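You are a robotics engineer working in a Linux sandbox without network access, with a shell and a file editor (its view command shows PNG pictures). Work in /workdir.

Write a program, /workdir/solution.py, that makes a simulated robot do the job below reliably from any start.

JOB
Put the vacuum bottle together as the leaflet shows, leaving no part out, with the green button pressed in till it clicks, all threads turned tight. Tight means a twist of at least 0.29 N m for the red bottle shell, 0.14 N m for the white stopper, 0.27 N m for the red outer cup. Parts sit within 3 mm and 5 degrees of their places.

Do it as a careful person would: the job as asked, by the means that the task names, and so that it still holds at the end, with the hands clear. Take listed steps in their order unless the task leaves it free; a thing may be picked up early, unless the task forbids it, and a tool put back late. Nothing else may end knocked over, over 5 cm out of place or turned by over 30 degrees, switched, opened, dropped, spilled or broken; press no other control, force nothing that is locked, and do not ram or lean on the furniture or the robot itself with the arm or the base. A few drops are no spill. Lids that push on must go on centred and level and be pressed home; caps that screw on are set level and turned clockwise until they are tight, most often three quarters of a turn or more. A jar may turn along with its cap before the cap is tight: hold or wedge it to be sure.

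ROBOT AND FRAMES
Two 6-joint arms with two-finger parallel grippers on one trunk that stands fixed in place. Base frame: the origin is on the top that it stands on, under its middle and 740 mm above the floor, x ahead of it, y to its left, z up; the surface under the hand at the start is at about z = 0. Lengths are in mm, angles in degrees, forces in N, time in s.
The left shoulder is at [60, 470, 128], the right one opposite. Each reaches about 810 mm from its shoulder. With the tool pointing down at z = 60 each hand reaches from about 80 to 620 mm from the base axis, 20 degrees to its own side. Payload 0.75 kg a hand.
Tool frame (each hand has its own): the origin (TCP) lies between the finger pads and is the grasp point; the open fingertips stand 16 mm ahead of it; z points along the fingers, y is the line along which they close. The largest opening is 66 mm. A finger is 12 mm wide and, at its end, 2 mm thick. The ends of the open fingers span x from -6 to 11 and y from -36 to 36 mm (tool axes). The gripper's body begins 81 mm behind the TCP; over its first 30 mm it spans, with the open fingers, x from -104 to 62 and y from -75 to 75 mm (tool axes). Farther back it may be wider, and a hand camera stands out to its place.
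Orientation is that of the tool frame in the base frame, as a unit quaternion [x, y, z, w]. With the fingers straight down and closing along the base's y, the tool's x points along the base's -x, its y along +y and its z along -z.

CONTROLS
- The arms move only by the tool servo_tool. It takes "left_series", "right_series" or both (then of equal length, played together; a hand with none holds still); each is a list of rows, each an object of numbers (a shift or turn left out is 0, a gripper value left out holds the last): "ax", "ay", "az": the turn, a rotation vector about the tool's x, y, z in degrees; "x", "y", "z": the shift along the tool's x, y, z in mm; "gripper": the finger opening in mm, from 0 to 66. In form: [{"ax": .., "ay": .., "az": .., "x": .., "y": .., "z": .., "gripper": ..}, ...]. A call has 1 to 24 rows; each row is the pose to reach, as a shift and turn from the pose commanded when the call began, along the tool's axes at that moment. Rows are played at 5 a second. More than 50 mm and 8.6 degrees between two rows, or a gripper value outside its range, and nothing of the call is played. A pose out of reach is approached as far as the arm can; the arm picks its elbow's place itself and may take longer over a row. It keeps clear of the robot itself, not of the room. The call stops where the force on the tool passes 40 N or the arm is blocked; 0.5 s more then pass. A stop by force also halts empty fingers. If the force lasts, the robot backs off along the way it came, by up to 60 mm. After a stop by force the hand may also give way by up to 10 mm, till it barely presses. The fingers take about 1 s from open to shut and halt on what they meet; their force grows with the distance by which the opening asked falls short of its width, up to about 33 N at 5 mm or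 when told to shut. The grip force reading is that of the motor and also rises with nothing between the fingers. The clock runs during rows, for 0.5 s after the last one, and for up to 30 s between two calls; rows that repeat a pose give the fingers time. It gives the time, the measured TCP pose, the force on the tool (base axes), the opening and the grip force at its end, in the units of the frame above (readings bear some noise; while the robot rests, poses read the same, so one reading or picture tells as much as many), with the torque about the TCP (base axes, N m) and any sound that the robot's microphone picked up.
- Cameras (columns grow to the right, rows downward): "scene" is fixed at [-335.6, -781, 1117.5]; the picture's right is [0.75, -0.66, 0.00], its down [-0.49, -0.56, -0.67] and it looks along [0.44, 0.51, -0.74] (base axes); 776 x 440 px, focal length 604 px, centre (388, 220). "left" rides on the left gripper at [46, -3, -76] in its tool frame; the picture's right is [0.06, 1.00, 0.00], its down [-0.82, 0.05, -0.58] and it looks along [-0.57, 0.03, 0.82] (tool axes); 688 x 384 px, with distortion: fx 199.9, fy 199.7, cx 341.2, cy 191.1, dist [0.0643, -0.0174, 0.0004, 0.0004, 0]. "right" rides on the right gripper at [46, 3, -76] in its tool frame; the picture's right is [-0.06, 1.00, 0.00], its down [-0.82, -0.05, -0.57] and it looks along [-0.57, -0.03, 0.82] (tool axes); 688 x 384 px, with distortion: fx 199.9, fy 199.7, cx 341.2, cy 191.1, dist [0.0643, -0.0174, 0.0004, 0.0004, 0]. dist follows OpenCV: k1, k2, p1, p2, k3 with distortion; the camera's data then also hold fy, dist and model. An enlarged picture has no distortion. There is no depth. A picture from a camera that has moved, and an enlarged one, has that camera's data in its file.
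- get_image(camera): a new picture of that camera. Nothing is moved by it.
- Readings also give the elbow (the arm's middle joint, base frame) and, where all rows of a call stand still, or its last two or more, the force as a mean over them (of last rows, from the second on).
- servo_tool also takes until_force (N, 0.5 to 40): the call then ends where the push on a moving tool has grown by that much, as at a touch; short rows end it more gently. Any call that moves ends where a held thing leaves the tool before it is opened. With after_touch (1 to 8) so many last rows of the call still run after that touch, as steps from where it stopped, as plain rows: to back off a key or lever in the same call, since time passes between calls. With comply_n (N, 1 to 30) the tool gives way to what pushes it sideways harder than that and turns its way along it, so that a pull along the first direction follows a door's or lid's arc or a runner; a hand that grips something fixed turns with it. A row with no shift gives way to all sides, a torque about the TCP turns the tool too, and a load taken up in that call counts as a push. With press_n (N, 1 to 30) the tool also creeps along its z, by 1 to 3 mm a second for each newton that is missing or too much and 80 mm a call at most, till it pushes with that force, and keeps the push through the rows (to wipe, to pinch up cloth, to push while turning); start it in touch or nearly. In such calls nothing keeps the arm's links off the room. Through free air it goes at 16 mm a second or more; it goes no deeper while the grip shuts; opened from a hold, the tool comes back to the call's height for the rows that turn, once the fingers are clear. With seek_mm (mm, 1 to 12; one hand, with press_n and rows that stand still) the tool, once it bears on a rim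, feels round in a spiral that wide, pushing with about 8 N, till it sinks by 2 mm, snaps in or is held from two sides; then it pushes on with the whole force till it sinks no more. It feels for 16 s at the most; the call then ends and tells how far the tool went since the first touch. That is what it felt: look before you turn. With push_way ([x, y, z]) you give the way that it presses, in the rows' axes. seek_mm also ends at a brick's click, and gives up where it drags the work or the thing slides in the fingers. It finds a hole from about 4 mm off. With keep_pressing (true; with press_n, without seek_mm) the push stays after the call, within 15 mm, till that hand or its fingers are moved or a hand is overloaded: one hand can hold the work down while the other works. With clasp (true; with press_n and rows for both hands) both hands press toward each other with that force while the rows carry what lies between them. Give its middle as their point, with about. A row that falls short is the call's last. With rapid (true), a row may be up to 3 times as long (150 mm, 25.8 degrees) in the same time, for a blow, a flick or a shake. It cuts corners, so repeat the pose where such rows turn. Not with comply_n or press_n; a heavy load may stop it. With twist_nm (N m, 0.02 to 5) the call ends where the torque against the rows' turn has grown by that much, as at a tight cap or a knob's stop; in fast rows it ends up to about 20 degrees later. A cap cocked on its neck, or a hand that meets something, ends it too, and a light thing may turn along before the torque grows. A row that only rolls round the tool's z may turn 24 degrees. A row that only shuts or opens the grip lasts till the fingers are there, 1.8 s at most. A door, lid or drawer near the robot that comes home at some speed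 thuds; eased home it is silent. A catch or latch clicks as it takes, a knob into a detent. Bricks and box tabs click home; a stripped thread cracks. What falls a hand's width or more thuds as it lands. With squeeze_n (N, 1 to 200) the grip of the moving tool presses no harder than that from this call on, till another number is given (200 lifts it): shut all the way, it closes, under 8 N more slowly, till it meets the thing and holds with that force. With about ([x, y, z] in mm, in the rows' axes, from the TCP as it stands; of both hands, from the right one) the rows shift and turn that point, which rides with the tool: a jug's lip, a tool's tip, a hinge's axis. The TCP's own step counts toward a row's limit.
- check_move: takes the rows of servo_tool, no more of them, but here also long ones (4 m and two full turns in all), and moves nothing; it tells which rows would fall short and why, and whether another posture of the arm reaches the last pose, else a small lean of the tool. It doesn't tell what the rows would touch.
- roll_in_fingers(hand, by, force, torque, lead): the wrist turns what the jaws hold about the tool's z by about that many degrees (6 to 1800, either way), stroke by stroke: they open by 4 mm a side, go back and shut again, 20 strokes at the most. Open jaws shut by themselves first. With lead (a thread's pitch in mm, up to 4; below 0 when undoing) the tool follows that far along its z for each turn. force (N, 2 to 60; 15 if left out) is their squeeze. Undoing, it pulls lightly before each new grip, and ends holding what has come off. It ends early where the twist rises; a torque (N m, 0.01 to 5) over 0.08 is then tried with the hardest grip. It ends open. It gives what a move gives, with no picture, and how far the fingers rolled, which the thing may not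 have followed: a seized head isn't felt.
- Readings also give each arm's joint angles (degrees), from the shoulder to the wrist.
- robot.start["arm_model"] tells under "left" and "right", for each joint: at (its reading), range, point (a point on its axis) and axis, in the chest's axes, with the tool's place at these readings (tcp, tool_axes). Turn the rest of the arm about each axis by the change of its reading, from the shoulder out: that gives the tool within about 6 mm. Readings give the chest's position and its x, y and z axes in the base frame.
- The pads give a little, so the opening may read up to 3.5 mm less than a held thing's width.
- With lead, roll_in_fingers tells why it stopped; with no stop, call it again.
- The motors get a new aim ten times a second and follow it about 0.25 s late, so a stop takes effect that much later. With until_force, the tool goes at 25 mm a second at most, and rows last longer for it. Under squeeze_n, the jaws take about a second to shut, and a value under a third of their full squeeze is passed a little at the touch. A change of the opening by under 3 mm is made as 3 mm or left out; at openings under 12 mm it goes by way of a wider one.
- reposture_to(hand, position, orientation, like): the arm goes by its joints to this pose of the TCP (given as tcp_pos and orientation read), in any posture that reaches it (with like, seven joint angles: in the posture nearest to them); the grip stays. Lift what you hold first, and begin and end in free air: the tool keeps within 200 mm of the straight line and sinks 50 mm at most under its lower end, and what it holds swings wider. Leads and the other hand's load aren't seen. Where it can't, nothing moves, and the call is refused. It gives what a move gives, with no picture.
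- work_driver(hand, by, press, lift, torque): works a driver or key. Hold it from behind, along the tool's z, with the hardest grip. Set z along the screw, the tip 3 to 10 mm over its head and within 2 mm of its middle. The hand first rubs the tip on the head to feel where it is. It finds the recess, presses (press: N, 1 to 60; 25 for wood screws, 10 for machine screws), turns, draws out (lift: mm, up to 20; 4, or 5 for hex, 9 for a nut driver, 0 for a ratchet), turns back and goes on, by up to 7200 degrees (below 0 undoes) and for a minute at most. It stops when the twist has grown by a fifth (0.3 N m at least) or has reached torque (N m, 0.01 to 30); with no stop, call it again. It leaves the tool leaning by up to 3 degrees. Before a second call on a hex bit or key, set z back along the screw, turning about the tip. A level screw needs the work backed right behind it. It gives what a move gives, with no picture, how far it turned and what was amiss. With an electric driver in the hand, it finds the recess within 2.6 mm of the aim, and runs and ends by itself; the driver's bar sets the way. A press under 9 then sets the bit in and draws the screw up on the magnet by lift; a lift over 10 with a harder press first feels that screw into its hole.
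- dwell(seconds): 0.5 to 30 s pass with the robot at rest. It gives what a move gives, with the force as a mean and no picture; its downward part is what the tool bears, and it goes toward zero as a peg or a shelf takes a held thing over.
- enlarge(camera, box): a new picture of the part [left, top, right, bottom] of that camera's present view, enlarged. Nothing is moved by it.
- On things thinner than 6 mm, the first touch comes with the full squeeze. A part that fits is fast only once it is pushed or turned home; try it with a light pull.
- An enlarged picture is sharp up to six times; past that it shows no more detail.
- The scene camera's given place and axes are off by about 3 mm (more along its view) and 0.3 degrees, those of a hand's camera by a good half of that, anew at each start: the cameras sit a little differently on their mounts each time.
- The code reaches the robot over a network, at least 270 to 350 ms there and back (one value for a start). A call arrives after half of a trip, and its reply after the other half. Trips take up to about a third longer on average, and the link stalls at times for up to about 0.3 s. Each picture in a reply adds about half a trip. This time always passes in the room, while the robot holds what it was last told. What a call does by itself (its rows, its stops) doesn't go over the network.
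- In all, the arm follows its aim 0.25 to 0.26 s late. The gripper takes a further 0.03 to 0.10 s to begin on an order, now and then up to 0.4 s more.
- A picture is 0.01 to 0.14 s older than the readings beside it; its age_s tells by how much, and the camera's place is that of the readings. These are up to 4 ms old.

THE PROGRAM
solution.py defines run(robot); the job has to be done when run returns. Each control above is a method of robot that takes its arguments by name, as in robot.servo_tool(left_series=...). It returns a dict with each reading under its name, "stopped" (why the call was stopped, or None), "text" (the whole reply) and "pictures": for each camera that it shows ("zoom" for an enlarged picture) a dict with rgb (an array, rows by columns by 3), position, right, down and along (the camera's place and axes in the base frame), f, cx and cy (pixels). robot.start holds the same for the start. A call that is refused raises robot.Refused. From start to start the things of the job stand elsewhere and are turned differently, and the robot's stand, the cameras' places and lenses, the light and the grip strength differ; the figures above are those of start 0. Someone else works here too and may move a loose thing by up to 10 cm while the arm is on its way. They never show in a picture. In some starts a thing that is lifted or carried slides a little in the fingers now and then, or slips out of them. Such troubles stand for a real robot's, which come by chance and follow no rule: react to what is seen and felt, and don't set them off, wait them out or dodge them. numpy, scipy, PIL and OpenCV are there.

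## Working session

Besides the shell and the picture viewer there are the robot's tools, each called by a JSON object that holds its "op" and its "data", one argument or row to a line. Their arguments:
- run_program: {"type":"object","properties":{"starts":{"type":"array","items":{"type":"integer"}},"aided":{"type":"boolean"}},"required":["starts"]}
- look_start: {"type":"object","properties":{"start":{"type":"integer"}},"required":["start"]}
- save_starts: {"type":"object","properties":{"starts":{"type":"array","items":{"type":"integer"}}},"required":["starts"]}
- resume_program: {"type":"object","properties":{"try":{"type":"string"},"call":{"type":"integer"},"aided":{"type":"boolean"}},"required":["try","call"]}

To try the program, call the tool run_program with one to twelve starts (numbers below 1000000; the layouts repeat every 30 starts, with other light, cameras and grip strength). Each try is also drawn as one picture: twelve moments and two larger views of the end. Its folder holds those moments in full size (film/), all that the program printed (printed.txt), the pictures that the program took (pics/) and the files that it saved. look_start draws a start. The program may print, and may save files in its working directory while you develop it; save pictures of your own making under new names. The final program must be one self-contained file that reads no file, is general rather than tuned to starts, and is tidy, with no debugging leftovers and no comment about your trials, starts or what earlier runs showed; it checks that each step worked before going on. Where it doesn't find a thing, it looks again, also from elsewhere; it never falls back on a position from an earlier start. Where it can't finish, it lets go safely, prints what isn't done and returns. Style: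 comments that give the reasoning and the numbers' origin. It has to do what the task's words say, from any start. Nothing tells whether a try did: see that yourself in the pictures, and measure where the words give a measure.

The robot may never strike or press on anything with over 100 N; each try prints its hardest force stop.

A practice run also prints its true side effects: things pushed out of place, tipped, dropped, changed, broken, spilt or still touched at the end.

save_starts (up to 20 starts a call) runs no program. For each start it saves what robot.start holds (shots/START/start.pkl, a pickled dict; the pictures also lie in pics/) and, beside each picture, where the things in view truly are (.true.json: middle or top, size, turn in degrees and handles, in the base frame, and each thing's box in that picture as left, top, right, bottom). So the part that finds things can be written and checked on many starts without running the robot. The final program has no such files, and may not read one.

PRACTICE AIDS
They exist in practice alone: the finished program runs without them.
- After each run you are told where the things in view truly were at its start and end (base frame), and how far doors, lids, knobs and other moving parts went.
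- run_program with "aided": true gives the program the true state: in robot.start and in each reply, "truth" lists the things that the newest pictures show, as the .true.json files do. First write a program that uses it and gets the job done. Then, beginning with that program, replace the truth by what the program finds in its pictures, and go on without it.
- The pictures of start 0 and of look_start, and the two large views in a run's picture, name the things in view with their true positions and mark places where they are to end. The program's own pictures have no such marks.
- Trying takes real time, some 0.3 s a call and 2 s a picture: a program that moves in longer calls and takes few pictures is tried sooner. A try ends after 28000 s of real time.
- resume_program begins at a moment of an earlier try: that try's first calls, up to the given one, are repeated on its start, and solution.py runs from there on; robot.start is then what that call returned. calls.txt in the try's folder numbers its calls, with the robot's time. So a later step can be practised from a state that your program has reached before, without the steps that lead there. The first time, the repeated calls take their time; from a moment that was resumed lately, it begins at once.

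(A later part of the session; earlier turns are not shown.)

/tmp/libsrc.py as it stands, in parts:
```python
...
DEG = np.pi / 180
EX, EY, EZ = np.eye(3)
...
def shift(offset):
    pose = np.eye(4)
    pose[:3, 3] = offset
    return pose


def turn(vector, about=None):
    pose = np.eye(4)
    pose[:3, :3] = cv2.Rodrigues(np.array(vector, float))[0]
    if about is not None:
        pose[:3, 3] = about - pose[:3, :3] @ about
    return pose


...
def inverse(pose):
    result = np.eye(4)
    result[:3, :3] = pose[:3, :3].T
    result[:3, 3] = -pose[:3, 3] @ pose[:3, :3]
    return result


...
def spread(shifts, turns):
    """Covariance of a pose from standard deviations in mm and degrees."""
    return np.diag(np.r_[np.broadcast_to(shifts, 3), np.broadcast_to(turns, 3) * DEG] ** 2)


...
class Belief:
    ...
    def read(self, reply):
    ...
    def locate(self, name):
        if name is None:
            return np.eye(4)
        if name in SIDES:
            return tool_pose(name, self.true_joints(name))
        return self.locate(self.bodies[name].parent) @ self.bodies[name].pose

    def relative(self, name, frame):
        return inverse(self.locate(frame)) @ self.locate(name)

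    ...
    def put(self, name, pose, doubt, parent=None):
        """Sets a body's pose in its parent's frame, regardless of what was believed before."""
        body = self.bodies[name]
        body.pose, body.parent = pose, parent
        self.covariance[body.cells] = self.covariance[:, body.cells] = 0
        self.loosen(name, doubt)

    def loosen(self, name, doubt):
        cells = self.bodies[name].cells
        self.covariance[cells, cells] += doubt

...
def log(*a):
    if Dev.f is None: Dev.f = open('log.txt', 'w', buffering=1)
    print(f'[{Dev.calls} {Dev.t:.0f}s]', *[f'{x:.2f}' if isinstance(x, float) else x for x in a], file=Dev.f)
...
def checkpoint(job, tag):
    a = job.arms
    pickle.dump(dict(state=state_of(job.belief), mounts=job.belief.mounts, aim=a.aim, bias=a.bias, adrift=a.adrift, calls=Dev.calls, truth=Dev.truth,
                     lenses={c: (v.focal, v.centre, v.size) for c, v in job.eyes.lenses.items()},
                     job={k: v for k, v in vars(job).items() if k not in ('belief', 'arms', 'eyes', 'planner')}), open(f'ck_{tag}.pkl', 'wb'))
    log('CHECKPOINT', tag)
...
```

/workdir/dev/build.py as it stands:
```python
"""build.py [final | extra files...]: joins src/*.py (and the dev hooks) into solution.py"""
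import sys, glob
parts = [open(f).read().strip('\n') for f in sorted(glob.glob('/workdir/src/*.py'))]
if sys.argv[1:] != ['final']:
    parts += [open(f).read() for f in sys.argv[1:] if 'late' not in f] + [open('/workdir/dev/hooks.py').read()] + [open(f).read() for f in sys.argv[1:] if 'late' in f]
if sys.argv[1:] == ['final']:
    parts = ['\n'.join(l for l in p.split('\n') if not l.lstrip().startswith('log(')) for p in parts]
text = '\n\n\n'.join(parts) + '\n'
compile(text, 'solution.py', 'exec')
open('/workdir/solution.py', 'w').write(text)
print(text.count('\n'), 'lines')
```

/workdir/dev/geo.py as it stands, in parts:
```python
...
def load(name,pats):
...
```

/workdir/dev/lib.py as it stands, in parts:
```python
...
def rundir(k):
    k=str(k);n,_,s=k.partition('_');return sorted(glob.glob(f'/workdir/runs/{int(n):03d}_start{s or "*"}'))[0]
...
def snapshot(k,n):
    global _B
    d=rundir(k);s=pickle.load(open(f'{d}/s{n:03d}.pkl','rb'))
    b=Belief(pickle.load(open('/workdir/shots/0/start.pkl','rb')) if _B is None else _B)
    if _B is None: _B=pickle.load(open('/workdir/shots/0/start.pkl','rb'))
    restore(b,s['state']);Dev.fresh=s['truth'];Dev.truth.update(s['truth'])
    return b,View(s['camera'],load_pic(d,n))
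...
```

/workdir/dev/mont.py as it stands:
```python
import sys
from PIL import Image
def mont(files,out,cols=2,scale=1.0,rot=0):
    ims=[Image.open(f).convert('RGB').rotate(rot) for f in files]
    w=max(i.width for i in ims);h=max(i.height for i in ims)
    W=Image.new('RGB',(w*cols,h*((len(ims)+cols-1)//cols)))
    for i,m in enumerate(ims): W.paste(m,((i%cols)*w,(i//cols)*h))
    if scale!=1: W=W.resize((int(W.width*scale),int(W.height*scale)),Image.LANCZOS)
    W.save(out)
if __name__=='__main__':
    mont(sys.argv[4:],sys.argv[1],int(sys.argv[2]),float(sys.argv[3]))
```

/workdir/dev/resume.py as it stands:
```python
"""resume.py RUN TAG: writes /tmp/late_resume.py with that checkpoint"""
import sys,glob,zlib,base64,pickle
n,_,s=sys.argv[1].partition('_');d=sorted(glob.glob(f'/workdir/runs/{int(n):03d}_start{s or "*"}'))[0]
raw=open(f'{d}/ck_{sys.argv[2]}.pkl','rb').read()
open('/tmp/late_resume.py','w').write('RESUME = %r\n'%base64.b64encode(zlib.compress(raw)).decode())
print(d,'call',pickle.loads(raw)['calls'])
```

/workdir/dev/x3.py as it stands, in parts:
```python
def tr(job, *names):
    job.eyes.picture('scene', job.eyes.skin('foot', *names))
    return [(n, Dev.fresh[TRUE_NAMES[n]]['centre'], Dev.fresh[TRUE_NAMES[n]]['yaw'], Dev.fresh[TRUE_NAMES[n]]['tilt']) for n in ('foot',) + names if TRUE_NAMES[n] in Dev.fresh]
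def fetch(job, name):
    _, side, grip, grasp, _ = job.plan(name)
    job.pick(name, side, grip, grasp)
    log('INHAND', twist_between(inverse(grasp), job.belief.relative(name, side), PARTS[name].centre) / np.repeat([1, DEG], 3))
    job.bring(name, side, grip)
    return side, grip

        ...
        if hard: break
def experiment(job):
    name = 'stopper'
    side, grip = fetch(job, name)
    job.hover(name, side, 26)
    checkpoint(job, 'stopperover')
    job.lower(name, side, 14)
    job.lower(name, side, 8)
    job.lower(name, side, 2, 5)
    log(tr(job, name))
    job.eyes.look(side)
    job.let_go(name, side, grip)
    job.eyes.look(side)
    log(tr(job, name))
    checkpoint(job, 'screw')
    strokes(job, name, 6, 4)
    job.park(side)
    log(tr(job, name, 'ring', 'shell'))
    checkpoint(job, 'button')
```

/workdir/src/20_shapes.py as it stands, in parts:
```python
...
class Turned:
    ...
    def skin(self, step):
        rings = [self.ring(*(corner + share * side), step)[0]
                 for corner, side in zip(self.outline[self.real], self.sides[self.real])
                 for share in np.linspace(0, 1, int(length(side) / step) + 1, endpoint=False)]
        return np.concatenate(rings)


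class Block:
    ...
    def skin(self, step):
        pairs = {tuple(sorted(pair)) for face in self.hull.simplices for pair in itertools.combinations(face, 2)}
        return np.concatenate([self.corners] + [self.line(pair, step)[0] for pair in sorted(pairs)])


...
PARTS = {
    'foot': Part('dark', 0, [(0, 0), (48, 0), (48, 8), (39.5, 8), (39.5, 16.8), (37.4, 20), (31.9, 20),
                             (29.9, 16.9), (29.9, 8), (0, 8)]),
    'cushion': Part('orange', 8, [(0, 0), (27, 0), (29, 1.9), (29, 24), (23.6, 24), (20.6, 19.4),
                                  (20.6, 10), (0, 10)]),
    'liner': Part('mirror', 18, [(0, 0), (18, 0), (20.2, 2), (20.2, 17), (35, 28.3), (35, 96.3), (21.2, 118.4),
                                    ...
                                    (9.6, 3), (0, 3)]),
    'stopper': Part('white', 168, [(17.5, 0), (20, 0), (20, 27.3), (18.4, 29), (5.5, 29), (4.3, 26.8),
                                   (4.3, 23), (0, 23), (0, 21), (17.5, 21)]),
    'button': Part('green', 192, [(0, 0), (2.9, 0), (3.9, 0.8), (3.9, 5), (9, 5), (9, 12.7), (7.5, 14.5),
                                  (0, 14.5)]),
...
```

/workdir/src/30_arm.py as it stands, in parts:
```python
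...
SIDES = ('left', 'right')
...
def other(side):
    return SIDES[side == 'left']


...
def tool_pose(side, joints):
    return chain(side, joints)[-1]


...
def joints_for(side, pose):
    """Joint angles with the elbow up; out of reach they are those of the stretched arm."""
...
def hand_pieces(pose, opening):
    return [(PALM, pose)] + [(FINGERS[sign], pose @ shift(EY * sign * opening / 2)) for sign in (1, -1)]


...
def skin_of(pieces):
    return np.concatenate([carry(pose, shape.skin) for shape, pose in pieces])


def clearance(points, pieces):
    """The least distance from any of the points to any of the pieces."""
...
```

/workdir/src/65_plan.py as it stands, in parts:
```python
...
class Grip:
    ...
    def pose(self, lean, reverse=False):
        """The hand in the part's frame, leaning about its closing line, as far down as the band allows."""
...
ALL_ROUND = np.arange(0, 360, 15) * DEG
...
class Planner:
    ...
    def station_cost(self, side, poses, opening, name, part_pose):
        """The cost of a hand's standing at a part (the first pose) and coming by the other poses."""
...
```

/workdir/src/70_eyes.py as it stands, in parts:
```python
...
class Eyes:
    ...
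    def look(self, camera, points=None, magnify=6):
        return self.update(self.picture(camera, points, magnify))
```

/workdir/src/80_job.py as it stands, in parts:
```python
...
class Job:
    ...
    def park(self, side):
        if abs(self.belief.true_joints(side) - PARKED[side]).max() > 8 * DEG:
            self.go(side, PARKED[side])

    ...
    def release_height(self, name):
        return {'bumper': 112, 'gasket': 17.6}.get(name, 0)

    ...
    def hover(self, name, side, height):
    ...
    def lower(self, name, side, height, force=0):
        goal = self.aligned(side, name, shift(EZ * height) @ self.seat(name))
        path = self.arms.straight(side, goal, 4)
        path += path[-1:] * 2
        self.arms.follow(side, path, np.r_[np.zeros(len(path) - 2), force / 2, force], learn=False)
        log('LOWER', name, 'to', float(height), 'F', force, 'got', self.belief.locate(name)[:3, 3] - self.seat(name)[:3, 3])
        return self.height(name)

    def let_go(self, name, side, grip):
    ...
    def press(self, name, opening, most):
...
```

```bash
cd /workdir && dev/P 24 "stopper"; python3 dev/mont.py /tmp/a.png 4 0.45 runs/024_start7/v*.jpg
```

```text
[315 0s] PLAN stopper 0.17 ('left',) (0,)
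[317 557s] + stopper q0.78 vis1.00 n146 sur0.7 jump [ 0.1 0.4 -0.5] [-0.1 -0.1 0. ] err[-0.6 -0.2 0.2] tilt 0.5/0
[319 560s] + stopper q0.69 vis1.00 n344 sur0.3 jump [-0.1 -0. 0.1] [-0.4 -0.1 0. ] err[-0.6 -0.2 0.2] tilt 0.4/0
[321 565s] GRIP stopper 37.60
[323 568s] + stopper q0.65 vis1.00 n435 sur0.5 jump [ 0.5 -0.2 0.5] [-0.3 0. 0. ] err[-0.6 0.1 0.5] tilt 0.4/0
[323 568s] INHAND [-0.44 0.02 -0.34 -0.02 -0.36 0.16]
[323 568s] HOVER stopper 0.11
[325 573s] + stopper q0.78 vis1.00 n207 sur0.5 jump [ 0.1 0. -0.6] [0.3 0. 0. ] err[ 0.1 -0.7 1.6] tilt 0.1/0
[326 573s] + stopper q0.77 vis0.43 n73 sur1.7 jump [0.3 0.9 0.4] [-0.5 0.4 -0.4] err[ 0.2 -1. 0.8] tilt 0.3/0
[326 573s] MISS [ 0.19 2.4 -12.92] [ 0.32 0.13 -0. ] sd [0.29 0.28 0.3 ]
[331 580s] + stopper q0.71 vis1.00 n430 sur0.4 jump [-0.1 0. -0.3] [ 0.3 0. -0. ] err[-0.4 -0.6 1.1] tilt 0.6/1
[331 580s] MISS [ 0.98 -0.07 0.78] [-0.06 -0.58 0. ] sd [0.28 0.27 0.48]
[332 582s] CHECKPOINT stopperover
[333 585s] LOWER stopper to 14.00 F 0 got [ 0.28 0.72 13.41]
[334 586s] LOWER stopper to 8.00 F 0 got [-0.4 0.27 7.75]
[335 588s] LOWER stopper to 2.00 F 5 got [-0.53 -0.19 7.63]
[336 588s] [('foot', [306.0, 63.0, 18.0], -96.0, 0), ('stopper', [306.0, 63.0, 197.0], 165.0, 0)]
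[337 588s] + stopper q0.76 vis1.00 n207 sur0.9 jump [ 0. 0.1 -0.5] [ 1. 0.1 -0. ] err[-0.1 -0.7 1.9] tilt 0.5/0
[341 595s] + stopper q0.74 vis1.00 n151 sur2.0 jump [-0.3 0.8 -3.5] [-2.7 0.2 0.1] err[-0.3 0.3 3.5] tilt 2.7/0
[342 595s] [('foot', [306.0, 63.0, 18.0], -96.0, 0), ('stopper', [306.0, 63.0, 198.0], 165.0, 0)]
[342 595s] CHECKPOINT screw
[345 602s] + stopper q0.74 vis1.00 n146 sur3.3 jump [-0.7 -1.8 0.3] [-0.8 0.1 0.1] err[ 0.3 -0.5 1.5] tilt 1.1/0
[347 605s] + stopper q0.68 vis1.00 n348 sur2.8 jump [-0.1 -0.9 0. ] [-0.8 0.3 0.3] err[ 0.3 -0.8 0.8] tilt 0.6/0
[350 612s] GRIP stopper 38.80
[351 614s] TURN 20 h 7.99 M 0.03 lag 0.22 F [-0.3, 0.4, 10.2] 
[352 616s] TURN 40 h 7.71 M 0.08 lag 0.36 F [0.6, -1.4, 9.8] 
[353 617s] TURN 60 h 7.59 M 0.07 lag 0.34 F [-0.2, -0.6, 9.8] 
[355 619s] TURN 80 h 7.53 M 0.07 lag 0.47 F [0.7, -1.8, 10.8] [('foot', [306.0, 63.0, 18.0], -96.0, 0), ('stopper', [306.0, 63.0, 197.0], 85.0, 0)]
[356 622s] TURN 100 h 7.64 M 0.07 lag 0.44 F [-0.4, 0.7, 10.4] 
[357 624s] TURN 120 h 7.16 M 0.09 lag 0.46 F [-0.3, 0.2, 9.7] 
[358 625s] TURN 140 h 6.99 M 0.04 lag 0.44 F [-1.0, 2.3, 10.4] 
[360 627s] TURN 160 h 6.96 M 0.08 lag 0.41 F [0.2, -1.9, 13.8] [('foot', [306.0, 63.0, 18.0], -97.0, 0), ('stopper', [306.0, 63.0, 196.0], 6.0, 0)]
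[361 630s] TURN 180 h 6.53 M 0.06 lag 0.16 F [1.4, -0.9, 14.6] 
[362 631s] TURN 200 h 6.38 M 0.08 lag 0.43 F [-0.4, -0.1, 11.9] 
[363 633s] TURN 220 h 6.24 M 0.06 lag 0.42 F [-1.0, 0.6, 13.1] 
[365 635s] TURN 240 h 6.12 M 0.10 lag 0.36 F [0.9, 0.3, 12.6] [('foot', [306.0, 63.0, 18.0], -97.0, 0), ('stopper', [306.0, 63.0, 195.0], -74.0, 0)]
[366 638s] TURN 260 h 5.80 M 0.11 lag 0.34 F [0.8, -1.2, 13.7] 
[367 639s] TURN 280 h 5.60 M 0.09 lag 0.37 F [0.7, -0.8, 13.7] 
[368 641s] TURN 300 h 5.30 M 0.03 lag 0.25 F [1.1, -0.4, 12.7] 
[370 643s] TURN 320 h 5.18 M 0.05 lag 0.27 F [1.6, -2.8, 13.4] [('foot', [306.0, 62.0, 18.0], -97.0, 0), ('stopper', [306.0, 62.0, 195.0], -154.0, 0)]
[377 661s] + stopper q0.78 vis1.00 n150 sur0.6 jump [ 1. 0.2 -2.1] [-0.3 -0. -0. ] err[ 0.6 -1.1 2.4] tilt 0.1/0
[379 663s] + stopper q0.69 vis1.00 n342 sur1.2 jump [ 0.1 -0.7 1.3] [0.2 0. 0. ] err[ 0.4 -1. 1.7] tilt 0.1/0
[381 669s] GRIP stopper 37.60
[382 671s] TURN 20 h 5.72 M 0.09 lag 0.45 F [-1.8, 2.4, 11.4] 
[383 673s] TURN 40 h 5.57 M 0.11 lag 0.72 F [1.3, -1.4, 12.4] 
[384 675s] TURN 60 h 5.43 M 0.06 lag 0.25 F [-0.4, 0.6, 12.1] 
[386 677s] TURN 80 h 5.28 M 0.07 lag 0.33 F [-0.4, 0.0, 12.2] [('foot', [306.0, 62.0, 18.0], -97.0, 0), ('stopper', [306.0, 62.0, 194.0], 126.0, 0)]
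[387 679s] TURN 100 h 5.22 M 0.06 lag 0.27 F [-2.0, 1.7, 10.7] 
[388 681s] TURN 120 h 5.12 M 0.01 lag 0.46 F [-0.6, 2.7, 11.7] 
[389 683s] TURN 140 h 4.93 M 0.05 lag 0.32 F [-0.6, 3.4, 10.8] 
[391 684s] TURN 160 h 4.72 M 0.04 lag 0.36 F [-1.8, 3.6, 11.6] [('foot', [306.0, 63.0, 18.0], -97.0, 0), ('stopper', [306.0, 63.0, 193.0], 46.0, 0)]
[392 687s] TURN 180 h 4.62 M 0.07 lag 0.30 F [-0.1, 0.4, 14.8] 
[393 689s] TURN 200 h 4.49 M 0.04 lag 0.26 F [-0.6, -0.2, 15.1] 
[394 691s] TURN 220 h 4.29 M 0.07 lag 0.45 F [0.9, -0.3, 15.6] 
[396 692s] TURN 240 h 4.26 M 0.10 lag 0.29 F [0.8, -0.2, 14.1] [('foot', [307.0, 62.0, 18.0], -98.0, 0), ('stopper', [307.0, 62.0, 193.0], -34.0, 0)]
[397 695s] TURN 260 h 3.96 M 0.05 lag 0.59 F [0.8, -0.1, 14.0] 
[398 697s] TURN 280 h 3.76 M 0.07 lag 0.44 F [0.7, -1.6, 14.0] 
[399 698s] TURN 300 h 3.35 M 0.09 lag 0.54 F [2.1, -2.4, 14.2] 
[401 700s] TURN 320 h 3.54 M 0.08 lag 0.59 F [2.0, -2.5, 13.7] [('foot', [307.0, 62.0, 18.0], -98.0, 0), ('stopper', [307.0, 62.0, 192.0], -113.0, 0)]
[408 718s] + stopper q0.77 vis1.00 n150 sur0.4 jump [ 0.8 0.3 -1.2] [-0.2 0. 0. ] err[-0.1 -1.9 3. ] tilt 0.1/0
[410 720s] + stopper q0.65 vis1.00 n343 sur1.2 jump [ 0.2 -0.7 1.3] [0.2 0. 0. ] err[-0.2 -1.9 2. ] tilt 0.1/0
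[413 727s] GRIP stopper 38.80
[414 729s] TURN 20 h 2.76 M 0.07 lag 0.52 F [-0.2, -1.8, 8.9] 
[415 731s] TURN 40 h 2.59 M 0.05 lag 0.51 F [-0.3, -0.9, 9.6] 
[416 733s] TURN 60 h 2.45 M 0.14 lag 0.49 F [-2.2, 0.7, 10.6] 
[418 735s] TURN 80 h 2.44 M 0.35 lag 0.95 F [-2.5, 3.3, 10.6] [('foot', [306.0, 62.0, 18.0], -99.0, 0), ('stopper', [306.0, 62.0, 192.0], 167.0, 0)]
[420 737s] TURN 86 h 2.36 M 0.06 lag 0.32 F [-4.1, 4.6, 10.7] [('foot', [306.0, 62.0, 18.0], -99.0, 0), ('stopper', [306.0, 62.0, 191.0], 161.0, 0)]
[422 739s] TURN 92 h 1.10 M 0.22 lag 0.70 F [-1.6, 0.6, 10.3] [('foot', [307.0, 62.0, 18.0], -100.0, 0), ('stopper', [307.0, 62.0, 192.0], 159.0, 0)]
[424 742s] TURN 98 h -0.32 M 0.19 lag 0.58 F [-3.5, 3.4, 10.6] [('foot', [308.0, 62.0, 18.0], -101.0, 0), ('stopper', [308.0, 62.0, 191.0], 157.0, 0)]
[426 744s] TURN 104 h -1.29 M 0.15 lag 0.65 F [0.4, 1.4, 10.1] [('foot', [308.0, 62.0, 18.0], -102.0, 0), ('stopper', [308.0, 62.0, 192.0], 157.0, 0)]
[428 746s] TURN 110 h -2.27 M 0.32 lag 1.03 F [-1.7, 3.2, 9.3] [('foot', [309.0, 62.0, 18.0], -102.0, 0), ('stopper', [309.0, 62.0, 191.0], 156.0, 0)]
[430 749s] TURN 116 h -2.79 M 0.46 lag 1.20 F [1.7, -1.3, 14.0] [('foot', [309.0, 62.0, 18.0], -104.0, 0), ('stopper', [309.0, 62.0, 191.0], 153.0, 0)]
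[432 751s] TURN 122 h -3.00 M 0.52 lag 1.06 F [2.1, -0.8, 14.1] [('foot', [310.0, 62.0, 18.0], -106.0, 0), ('stopper', [310.0, 61.0, 191.0], 148.0, 0)]
[437 761s] [('stopper', [310.0, 62.0, 191.0], 148.0, 0), ('ring', [305.0, 47.0, 155.0], -104.0, 0), ('shell', [310.0, 62.0, 102.0], 44.0, 0)]
[437 761s] CHECKPOINT button
[437 761s] END cpu 5.81
```

```bash
cd /workdir && V=1 W=330 dev/L 24 416 431 | grep " \. " | sed 's/lag.*F \[/F [/' ; grep -i -c "crack\|click\|thud" runs/024_start7/log.txt; python3 - <<'E'
import pickle,numpy as np,sys
sys.path.insert(0,'dev')
from lib import *
out=[]
for r in (20,23,24):
    D=pickle.load(open(rundir(r)+'/data.pkl','rb'))
    for a,b in zip(D,D[1:]):
        if b['control']!='servo_tool': continue
        for s in SIDES:
            if s+'_series' in b['args']:
                dq=(b['q'][s]-a['q'][s])[5]/DEG
                M=-tool_pose(s,b['q'][s])[:3,2]@b['r'][s+'_wrist_torque']
                if abs(dq)>3 and abs(b['r'][s+'_force'][2])<7: out.append((r,s,round(dq),round(-M,2)))
print(out)
E
```

```text
[416 733s]   . servo l 5 tcp [307.   62.2 201.3] F [-2.2, 0.7, 10.6] M [-0.01, 0.02, 0.14] w 38.80 28.20  
[417 735s]   . servo l 5 tcp [307.1  61.6 201.3] F [-2.5, 3.3, 10.6] M [-0.16, -0.06, 0.34] w 38.80 27.90  
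[419 737s]   . servo l 5 tcp [307.3  61.3 201.2] F [-4.1, 4.6, 10.7] M [-0.17, 0.02, 0.05] w 38.80 28.20  
[421 739s]   . servo l 5 tcp [308.1  61.4 200. ] F [-1.6, 0.6, 10.3] M [-0.04, 0.13, 0.22] w 38.80 29.30  
[423 742s]   . servo l 5 tcp [309.2  61.6 198.6] F [-3.5, 3.4, 10.6] M [0.01, 0.09, 0.19] w 38.80 28.40  
[425 744s]   . servo l 5 tcp [309.5  61.2 197.6] F [0.4, 1.4, 10.1] M [0.02, 0.03, 0.15] w 38.40 27.80  
[427 746s]   . servo l 5 tcp [310.3  61.2 196.6] F [-1.7, 3.2, 9.3] M [-0.04, 0.03, 0.32] w 37.60 25.40  
[429 749s]   . servo l 5 tcp [311.2  60.8 196.1] F [1.7, -1.3, 14.0] M [0.11, 0.1, 0.47] w 38.00 26.10  
[431 751s]   . servo l 5 tcp [311.5  60.4 195.9] F [2.1, -0.8, 14.1] M [0.15, 0.04, 0.53] w 38.00 25.60  
0
[(20, 'left', -118, np.float64(0.05)), (20, 'left', -118, np.float64(0.02)), (20, 'left', -84, np.float64(0.04)), (20, 'left', -118, np.float64(0.04)), (20, 'left', -118, np.float64(0.06)), (20, 'left', -84, np.float64(0.02)), (20, 'left', 60, np.float64(-0.01)), (23, 'left', -94, np.float64(0.03)), (23, 'left', -47, np.float64(0.04)), (23, 'left', 146, np.float64(-0.05)), (23, 'left', 18, np.float64(-0.04)), (23, 'left', -16, np.float64(0.04)), (24, 'left', -5, np.float64(0.05)), (24, 'left', -83, np.float64(0.03)), (24, 'left', -77, np.float64(0.04)), (24, 'left', -111, np.float64(0.01)), (24, 'left', -111, np.float64(0.04)), (24, 'left', -97, np.float64(0.04)), (24, 'left', -111, np.float64(0.03)), (24, 'left', -111, np.float64(0.06)), (24, 'left', -97, np.float64(0.02)), (24, 'left', 38, np.float64(-0.03))]
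```

View /tmp/a.png

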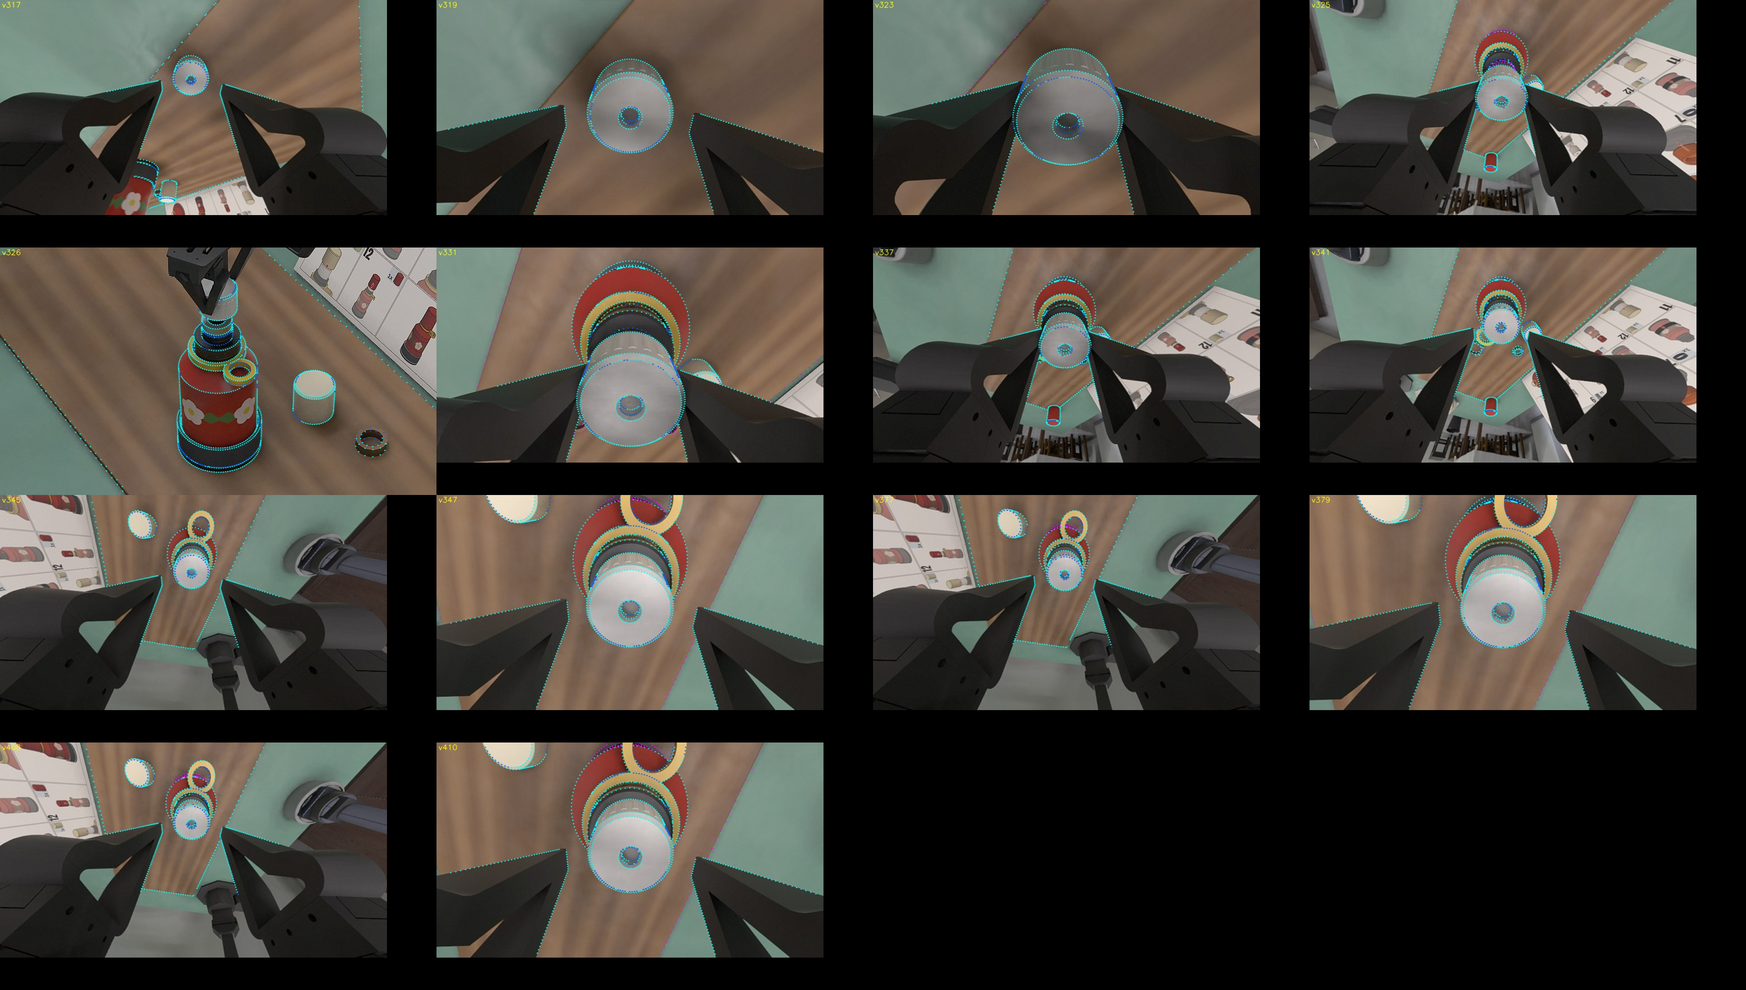

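```bash
cd /workdir; sed -i "s/'stopper': Part('white', 168/'stopper': Part('white', 169/; s/'button': Part('green', 192/'button': Part('green', 193/" src/20_shapes.py && python3 - <<'E'
s=open('/workdir/dev/x3.py').read()
s=s[:s.index('def experiment')]+'''
def experiment(job):
    job.belief.put('stopper', shift(EZ * 169), spread(.5, .3), 'foot')
    job.belief.loosen('foot', spread((3, 3, 0), 0))
    job.belief.loosen('ring', spread((3, 3, 0), (0, 0, 10)))
    job.eyes.look('scene', job.eyes.skin('shell', 'stopper'))
    name = 'button'
    side, grip = fetch(job, name)
    job.hover(name, side, 9)
    checkpoint(job, 'buttonover')
    job.lower(name, side, 4)
    job.lower(name, side, 0, 4)
    log(tr(job, name))
    job.eyes.look(side, job.eyes.skin(name, 'stopper'), 3)
    job.let_go(name, side, grip)
    job.eyes.look(side)
    log(tr(job, name))
    checkpoint(job, 'press')
    job.press(name, 6, 24)
    job.park(side); job.park(other(side))
    log(tr(job, name, 'stopper'))
    job.eyes.look('scene', job.eyes.skin(name, 'stopper'))
    checkpoint(job, 'inner')
'''
open('/workdir/dev/x3.py','w').write(s)
E
python3 dev/resume.py 24 button; python3 dev/build.py dev/x3.py /tmp/late_resume.py
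```

```text
/workdir/runs/024_start7 call 437
1508 lines
```

{"op": "resume_program", "data": {
  "try": "runs/024_start7",
  "call": 437,
  "aided": true
}}

```text
start 7: the program ran to its end; ended at 782 s after 12 calls; force stops 0; side effects: tea flask button is still touched; picture: runs/025_start7/film.png
truly, at the start (base frame, mm): orange cushion middle [208.0, 52.0, 20.0], turned 93.0 degrees; bottle liner middle [318.0, -110.0, 81.0], turned -90.0 degrees; white gasket middle [230.0, -268.0, 14.0], turned 5.0 degrees; grey bumper ring middle [464.0, -214.0, 23.0], turned 149.0 degrees; yellow carrying ring middle [433.0, 446.0, 12.0], turned -175.0 degrees; tea strainer middle [489.0, 149.0, 30.0], turned -81.0 degrees; cream inner cup middle [426.0, 43.0, 30.0], turned 99.0 degrees; red bottle shell middle [343.0, 223.0, 51.0], turned -5.0 degrees; white stopper middle [210.0, 342.0, 23.0], turned 178.0 degrees; green pouring button middle [309.0, -335.0, 15.0], turned 61.0 degrees; red outer cup middle [531.0, -359.0, 41.0], turned -68.0 degrees; bottle foot middle [308.0, 60.0, 18.0], turned -90.0 degrees; bottle work board middle [363.0, 60.0, 10.0], turned -90.0 degrees; leaflet middle [656.0, 60.0, 133.0], turned -90.0 degrees
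truly, at the end (base frame, mm): grey bumper ring middle [310.0, 61.0, 31.0], turned -163.0 degrees; yellow carrying ring middle [305.0, 47.0, 155.0], turned -104.0 degrees; cream inner cup middle [426.0, 43.0, 30.0], turned 99.0 degrees; red bottle shell middle [310.0, 62.0, 102.0], turned 44.0 degrees; white stopper middle [310.0, 62.0, 191.0], turned 148.0 degrees; green pouring button middle [306.0, -336.0, 55.0], turned 60.0 degrees; red outer cup middle [531.0, -359.0, 41.0], turned -68.0 degrees; yellow teacloth middle [307.0, -504.0, 26.0], its own corners [[310.0, -473.0, 1.0], [400.0, -546.0, 1.0], [336.0, -447.0, 1.0], [192.0, -516.0, 1.0]], 17% lying open; bottle foot middle [310.0, 62.0, 18.0], turned -106.0 degrees; bottle work board middle [363.0, 60.0, 10.0], turned -90.0 degrees
                            ~~~~~~~~~~~~~~~~~~~~~~~~~~^~~~~~~
ValueError: matmul: Input operand 1 does not have enough dimensions (has 0, gufunc core with signature (n?,k),(k,m?)->(n?,m?) requires 1)
```

```bash
cd /workdir && dev/P 25 "button"; grep -i "crack\|click\|thud" runs/025_start7/log.txt; python3 dev/mont.py /tmp/a.png 4 0.45 runs/025_start7/v*.jpg
```

```text
[438 0s] PLAN button 1.69 ('right',) (-30,)
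[440 767s] + button q0.75 vis1.00 n69 sur0.9 jump [0. 0.1 0.5] [-0.1 -0.1 0. ] err[ 0.4 -0.6 0.5] tilt 0.2/0
[442 770s] + button q0.76 vis1.00 n114 sur2.2 jump [ 0.6 -0.1 -0.3] [-0.6 0.2 -0.2] err[ 0.6 -0.6 0.4] tilt 0.2/0
[447 779s] GRIP button 16.40
[449 781s] + button q0.64 vis0.83 n108 sur0.9 jump [-1.2 0.7 -0.3] [-0.5 0.4 1. ] err[ 1.2 -0.1 1. ] tilt 0.8/1
[449 781s] INHAND [-0.08 -0.02 -0.43 -1.15 0.35 0.28]
[449 781s] HOVER button inf
[449 781s] Traceback (most recent call last):
 File "solution.py", line 1499, in run
 try: experiment(resumed(robot)) if 'RESUME' in globals() else _run(robot)
 ~~~~~~~~~~^^^^^^^^^^^^^^^^
 File "solution.py", line 1388, in experiment
 side, grip = fetch(job, name)
 ~~~~~^^^^^^^^^^^
 File "solution.py", line 1362, in fetch
 job.bring(name, side, grip)
 ~~~~~~~~~^^^^^^^^^^^^^^^^^^
 File "solution.py", line 1234, in bring
 self.go(side, joints_for(side, shift(EZ * rise) @ target @ grasp), held=name)
 ~~~~~~~~~~~~~~~~~~~~~~~~~~^~~~~~~
ValueError: matmul: Input operand 1 does not have enough dimensions (has 0, gufunc core with signature (n?,k),(k,m?)->(n?,m?) requires 1)

[449 781s] END cpu 1.92
```

```bash
cd /workdir && cat > /tmp/t.py <<'E'
import sys; sys.path.insert(0,'/workdir/dev')
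from lib import *
b,v=snapshot(25,449)
p=Planner(b);name='button';side='right'
base=inverse(b.relative(name,side))
target=shift(b.locate('foot')[:3,3]+EZ*193)@turn(-EZ*np.pi/2)
print('foot',b.locate('foot')[:3,3],'stopper',b.locate('stopper')[:3,3])
for az in ALL_ROUND:
    grasp=turn(EZ*az)@base;pose=target@grasp
    poses=[pose,pose@shift(-EZ*45),shift(EZ*25)@pose]
    Q=np.array([joints_for(side,x) for x in poses]);s=max(map(strain,Q))
    if np.isfinite(s):
        hand=hand_pieces(pose,24)
        print(round(az/DEG),s,Q[0]/DEG,p.station_cost(side,poses,24,name,target),clearance(skin_of(hand[1:]),[(PARTS['stopper'],b.locate('stopper'))]))
E
python3 /tmp/t.py
```

```text
foot [309.84  61.48   8.39] stopper [309.82  61.64 177.41]
240 3.83384114562674 [ 73.71  38.97  37.03 -26.3   87.65  56.27] inf -0.0
255 0.41428879178528977 [ 71.77  31.61  49.94 -21.08  75.88  43.15] inf -0.0
270 0.06034121043902938 [ 69.12  27.41  56.96 -13.66  67.92  26.44] inf -0.0
285 0.0025721331898678774 [65.98 25.53 60.01 -4.09 63.94  7.08] inf -0.0
300 0.008169114299303549 [ 62.71  25.85  59.49   6.26  64.49 -13.16] inf -0.0
315 0.11265462149546795 [ 59.68  28.39  55.34  15.41  69.48 -31.99] inf -0.0
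330 0.6783036596109072 [ 57.22  33.37  46.93  22.29  78.35 -47.87] inf -0.0
```

```bash
cd /workdir && sed -i "s/{'bumper': 112, 'gasket': 17.6}/{'bumper': 112, 'gasket': 17.6, 'button': 2}/" src/80_job.py; python3 dev/resume.py 24 button; python3 dev/build.py dev/x3.py /tmp/late_resume.py
```

```text
/workdir/runs/024_start7 call 437
1508 lines
```

{"op": "resume_program", "data": {
  "try": "runs/024_start7",
  "call": 437,
  "aided": true
}}

```text
start 7: the program ran to its end; ended at 839 s after 44 calls; force stops 0; side effects: none; picture: runs/026_start7/film.png
truly, at the start (base frame, mm): orange cushion middle [208.0, 52.0, 20.0], turned 93.0 degrees; bottle liner middle [318.0, -110.0, 81.0], turned -90.0 degrees; white gasket middle [230.0, -268.0, 14.0], turned 5.0 degrees; grey bumper ring middle [464.0, -214.0, 23.0], turned 149.0 degrees; yellow carrying ring middle [433.0, 446.0, 12.0], turned -175.0 degrees; tea strainer middle [489.0, 149.0, 30.0], turned -81.0 degrees; cream inner cup middle [426.0, 43.0, 30.0], turned 99.0 degrees; red bottle shell middle [343.0, 223.0, 51.0], turned -5.0 degrees; white stopper middle [210.0, 342.0, 23.0], turned 178.0 degrees; green pouring button middle [309.0, -335.0, 15.0], turned 61.0 degrees; red outer cup middle [531.0, -359.0, 41.0], turned -68.0 degrees; bottle foot middle [308.0, 60.0, 18.0], turned -90.0 degrees; bottle work board middle [363.0, 60.0, 10.0], turned -90.0 degrees; leaflet middle [656.0, 60.0, 133.0], turned -90.0 degrees
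truly, at the end (base frame, mm): grey bumper ring middle [310.0, 61.0, 31.0], turned -162.0 degrees; yellow carrying ring middle [306.0, 47.0, 155.0], turned -105.0 degrees; cream inner cup middle [426.0, 43.0, 30.0], turned 99.0 degrees; red bottle shell middle [310.0, 62.0, 102.0], turned 44.0 degrees; white stopper middle [310.0, 62.0, 191.0], turned 148.0 degrees; green pouring button middle [310.0, 62.0, 208.0], turned -166.0 degrees; red outer cup middle [531.0, -359.0, 41.0], turned -68.0 degrees; yellow teacloth middle [307.0, -504.0, 26.0], its own corners [[310.0, -473.0, 1.0], [400.0, -546.0, 1.0], [336.0, -447.0, 1.0], [192.0, -516.0, 1.0]], 17% lying open
```

```bash
cd /workdir && dev/P 26 "button"; grep -i "crack\|click\|thud" runs/026_start7/log.txt; python3 dev/mont.py /tmp/a.png 4 0.45 runs/026_start7/v*.jpg
```

```text
[438 0s] PLAN button 1.69 ('right',) (-30,)
[440 767s] + button q0.73 vis1.00 n69 sur0.9 jump [-0. 0.2 0.4] [-0.1 -0.1 0. ] err[ 0.4 -0.6 0.5] tilt 0.2/0
[442 770s] + button q0.77 vis1.00 n114 sur2.5 jump [ 0.6 -0.2 -0.4] [-0.5 0.3 -0.1] err[ 0.6 -0.6 0.3] tilt 0.3/0
[445 777s] GRIP button 16.40
[447 779s] + button q0.71 vis0.81 n106 sur0.6 jump [-0.1 0.8 0.2] [-1. -0.2 -0.4] err[ 1.3 -0. 0.8] tilt 1.3/1
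[447 779s] INHAND [ 0.31 -0.05 -0.25 0.09 -0.65 0.06]
[447 779s] HOVER button 0.05
[450 788s] + button q0.68 vis0.79 n53 sur0.8 jump [-0.1 -0.4 1.8] [-0.8 0.1 0.2] err[ 1.4 2.3 -1.4] tilt 0.7/1
[451 788s] MISS [ -3.43 -0.84 -15.87] [-0.66 0.11 0. ] sd [0.82 0.59 0.73]
[454 792s] + button q0.74 vis0.81 n101 sur0.3 jump [ 0.1 0.1 -0.1] [-0.2 0. 0. ] err[ 0.6 1.9 -0.8] tilt 0.3/2
[454 792s] MISS [ 0.23 -0.36 -1.51] [ 0.01 -0.27 0. ] sd [0.62 0.44 0.53]
[454 792s] CHECKPOINT buttonover
[455 795s] LOWER button to 4.00 F 0 got [ 0.88 -0.25 3.69]
[456 796s] LOWER button to 0.00 F 4 got [ 0.76 0.96 -0.59]
[457 796s] [('foot', [310.0, 62.0, 18.0], -106.0, 0)]
[458 796s] + button q0.62 vis0.82 n163 sur0.5 jump [-0. 0.2 -1.1] [ 0.5 -0. -0. ] err[ 0.4 1.5 -0.3] tilt 0.1/1
[462 803s] + button q0.74 vis0.80 n57 sur1.1 jump [-0.5 -1.8 0.6] [-0.7 -0. -0.1] err[ 0.3 1.6 -0.9] tilt 0.7/0
[463 803s] [('foot', [310.0, 61.0, 18.0], -106.0, 0), ('button', [310.0, 61.0, 209.0], -166.0, 0)]
[463 803s] CHECKPOINT press
[463 803s] PRESS button 0.59 left -15
[467 817s] + button q0.76 vis1.00 n75 sur1.7 jump [-1.7 1.5 0.1] [-0.9 -0.4 -0.5] err[-0.4 -0.1 0.6] tilt 0.3/0
[469 819s] + button q0.78 vis0.86 n171 sur1.0 jump [-0.1 -0. 0.9] [-0.4 0.1 0.1] err[-0.5 -0.1 0.7] tilt 0.3/0
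[471 823s] PUSH 4 sunk 0.08 off [-0.7 -0.17] F [-0.1, -2.0, 9.8]
[472 825s] PUSH 10 sunk 0.37 off [-0.92 -0.23] F [1.4, -1.9, 16.1]
[473 826s] PUSH 16 sunk 1.19 off [-1.09 -0.26] F [1.0, -0.1, 18.8]
[474 828s] PUSH 22 sunk 1.28 off [-0.89 -0.45] F [2.4, -4.5, 30.8]
[475 829s] PUSH 24 sunk 1.37 off [-1. -0.24] F [0.2, 0.2, 32.2]
[478 833s] + button q0.78 vis0.81 n133 sur0.4 jump [ 0.2 -0.5 1. ] [-0.7 0.3 0.4] err[-0.2 -1.1 -0.3] tilt 0.5/0
[480 838s] [('button', [310.0, 62.0, 208.0], -166.0, 0), ('stopper', [310.0, 62.0, 191.0], 148.0, 0)]
[481 838s] + button q0.77 vis1.00 n92 sur1.4 jump [-0.6 -1.2 -0.7] [ 0.7 -0.5 0.3] err[-0.6 -0.7 1. ] tilt 0.6/0
[481 838s] CHECKPOINT inner
[481 838s] END cpu 4.93
```

```bash
cd /workdir && V=1 W=400 dev/L 26 455 477 | grep " \. " | sed 's/lag.*F \[/F [/'; python3 - <<'E'
import pickle
D=pickle.load(open('/workdir/runs/026_start7/data.pkl','rb'))
for d in D:
    if d['n'] in (473,): print(d['r']['text']); print(d['r'].keys())
E
cat runs/026_start7/printed.txt; tail -5 runs/026_start7/calls.txt
```

```text
[455 795s]   . servo r 5 tcp [308.6  58.  229.4] F [2.9, 6.3, 2.1] M [-0.07, 0.01, 0.05] w 16.40 18.90  
[456 796s]   . servo r 4 tcp [308.5  59.1 225.1] F [-0.3, 0.7, 8.2] M [0.08, -0.07, -0.01] w 16.40 19.10  
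[459 799s]   . servo r 2 tcp [308.8  59.9 225.7] F [1.2, 1.9, 2.1] M [-0.01, -0.02, -0.01] w 16.40 18.90  
[460 801s]   . servo r 5 tcp [308.4  60.  226.4] F [0.7, 3.4, 1.0] M [-0.07, 0.0, -0.01] w 28.40 0.10  
[461 803s]   . servo r 5 tcp [298.3  40.9 265.7] F [-0.8, -0.8, -3.0] M [0.05, 0.02, 0.0] w 28.40 0.10  
[464 809s]   . servo r 16 tcp [ 439.2 -397.1  287.8] F [2.9, 0.1, 1.3] M [0.01, -0.04, -0.02] w 28.40 0.10  
[465 813s]   . servo r 16 tcp [ 222.1 -603.9  237. ] F [1.4, -0.7, 1.8] M [-0.01, -0.03, -0.07] w 28.40 0.10  
[466 817s]   . servo l 16 tcp [309.6  58.6 262.1] F [-2.5, 3.2, -2.9] M [0.07, -0.02, 0.04] w 5.20 0.00  
[468 819s]   . servo l 5 tcp [310.7  57.6 239.3] F [2.8, -4.3, 2.2] M [0.04, 0.06, -0.03] w 5.20 0.10  
[470 822s]   . servo l 3 tcp [310.8  57.3 234.8] F [2.4, -4.9, 1.7] M [0.06, -0.02, 0.01] w 5.20 0.00  
[471 823s]   . servo l 3 tcp [310.7  57.5 234.4] F [-0.1, -2.0, 9.8] M [0.04, 0.07, -0.02] w 5.20 0.00  
[472 825s]   . servo l 3 tcp [310.5  57.5 234.1] F [1.4, -1.9, 16.1] M [0.06, 0.1, -0.02] w 5.20 0.10  
[473 826s]   . servo l 3 tcp [310.3  57.4 233.3] F [1.0, -0.1, 18.8] M [0.06, 0.0, 0.02] w 5.20 0.10  heard: snap
[474 828s]   . servo l 3 tcp [310.5  57.2 233.2] F [2.4, -4.5, 30.8] M [0.19, 0.1, 0.01] w 5.20 0.20  
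[475 829s]   . servo l 3 tcp [310.4  57.4 233.1] F [0.2, 0.2, 32.2] M [0.02, 0.0, 0.01] w 5.20 0.10  
[476 830s]   . servo l 3 tcp [310.7  57.3 233.5] F [-0.2, 0.8, 1.8] M [-0.02, 0.02, -0.02] w 5.20 0.10  
[477 833s]   . servo l 7 tcp [311.4  57.6 264.4] F [-2.7, 4.3, -2.2] M [-0.04, 0.01, -0.05] w 5.20 0.00  
time: 826.1
left_tcp_pos: [312.9, 56.3, 234.8]
left_orientation: [0.501, 0.854, -0.048, 0.128]
left_force: [1.0, -0.1, 18.8]
left_mean force: [0.75, -1.7, 19.97]
left_wrist_torque: [0.06, 0.0, 0.02]
left_width: 5.2
left_finger_force: 0.1
left_joint angles: [59.5, 14.4, 0.0, 71.2, -2.4, 78.9, -1.2]
left_elbow: [126.8, 355.9, 403.8]
right_tcp_pos: [218.7, -606.0, 236.8]
right_orientation: [0.327, 0.942, -0.034, 0.068]
right_force: [1.3, -1.6, 2.4]
right_mean force: [2.14, -0.81, 1.07]
right_wrist_torque: [-0.03, -0.02, -0.03]
right_width: 28.4
right_finger_force: 0.1
right_joint angles: [-39.7, -34.3, 0.0, 119.5, -0.9, 86.2, -1.5]
right_elbow: [-31.9, -393.1, 409.2]
left joints allow a turn about the tool's z of: [170.0, -170.0]
chest position: [-0.2, 0.0, 128.0]
chest axes: [[1.0, 0.0, 0.0002], [0.0, 1.0, 0.0], [-0.0002, 0.0, 1.0]]
heard: snap
dict_keys(['stopped', 'text', 'time', 'left_tcp_pos', 'left_orientation', 'left_force', 'left_mean force', 'left_wrist_torque', 'left_width', 'left_finger_force', 'left_joint angles', 'left_elbow', 'right_tcp_pos', 'right_orientation', 'right_force', 'right_mean force', 'right_wrist_torque', 'right_width', 'right_finger_force', 'right_joint angles', 'right_elbow', "left joints allow a turn about the tool's z of", 'chest position', 'chest axes', 'heard', 'truth'])
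477 832.6 s servo_tool
478 833.0 s enlarge
479 837.5 s servo_tool
480 837.9 s enlarge
481 838.3 s enlarge
```

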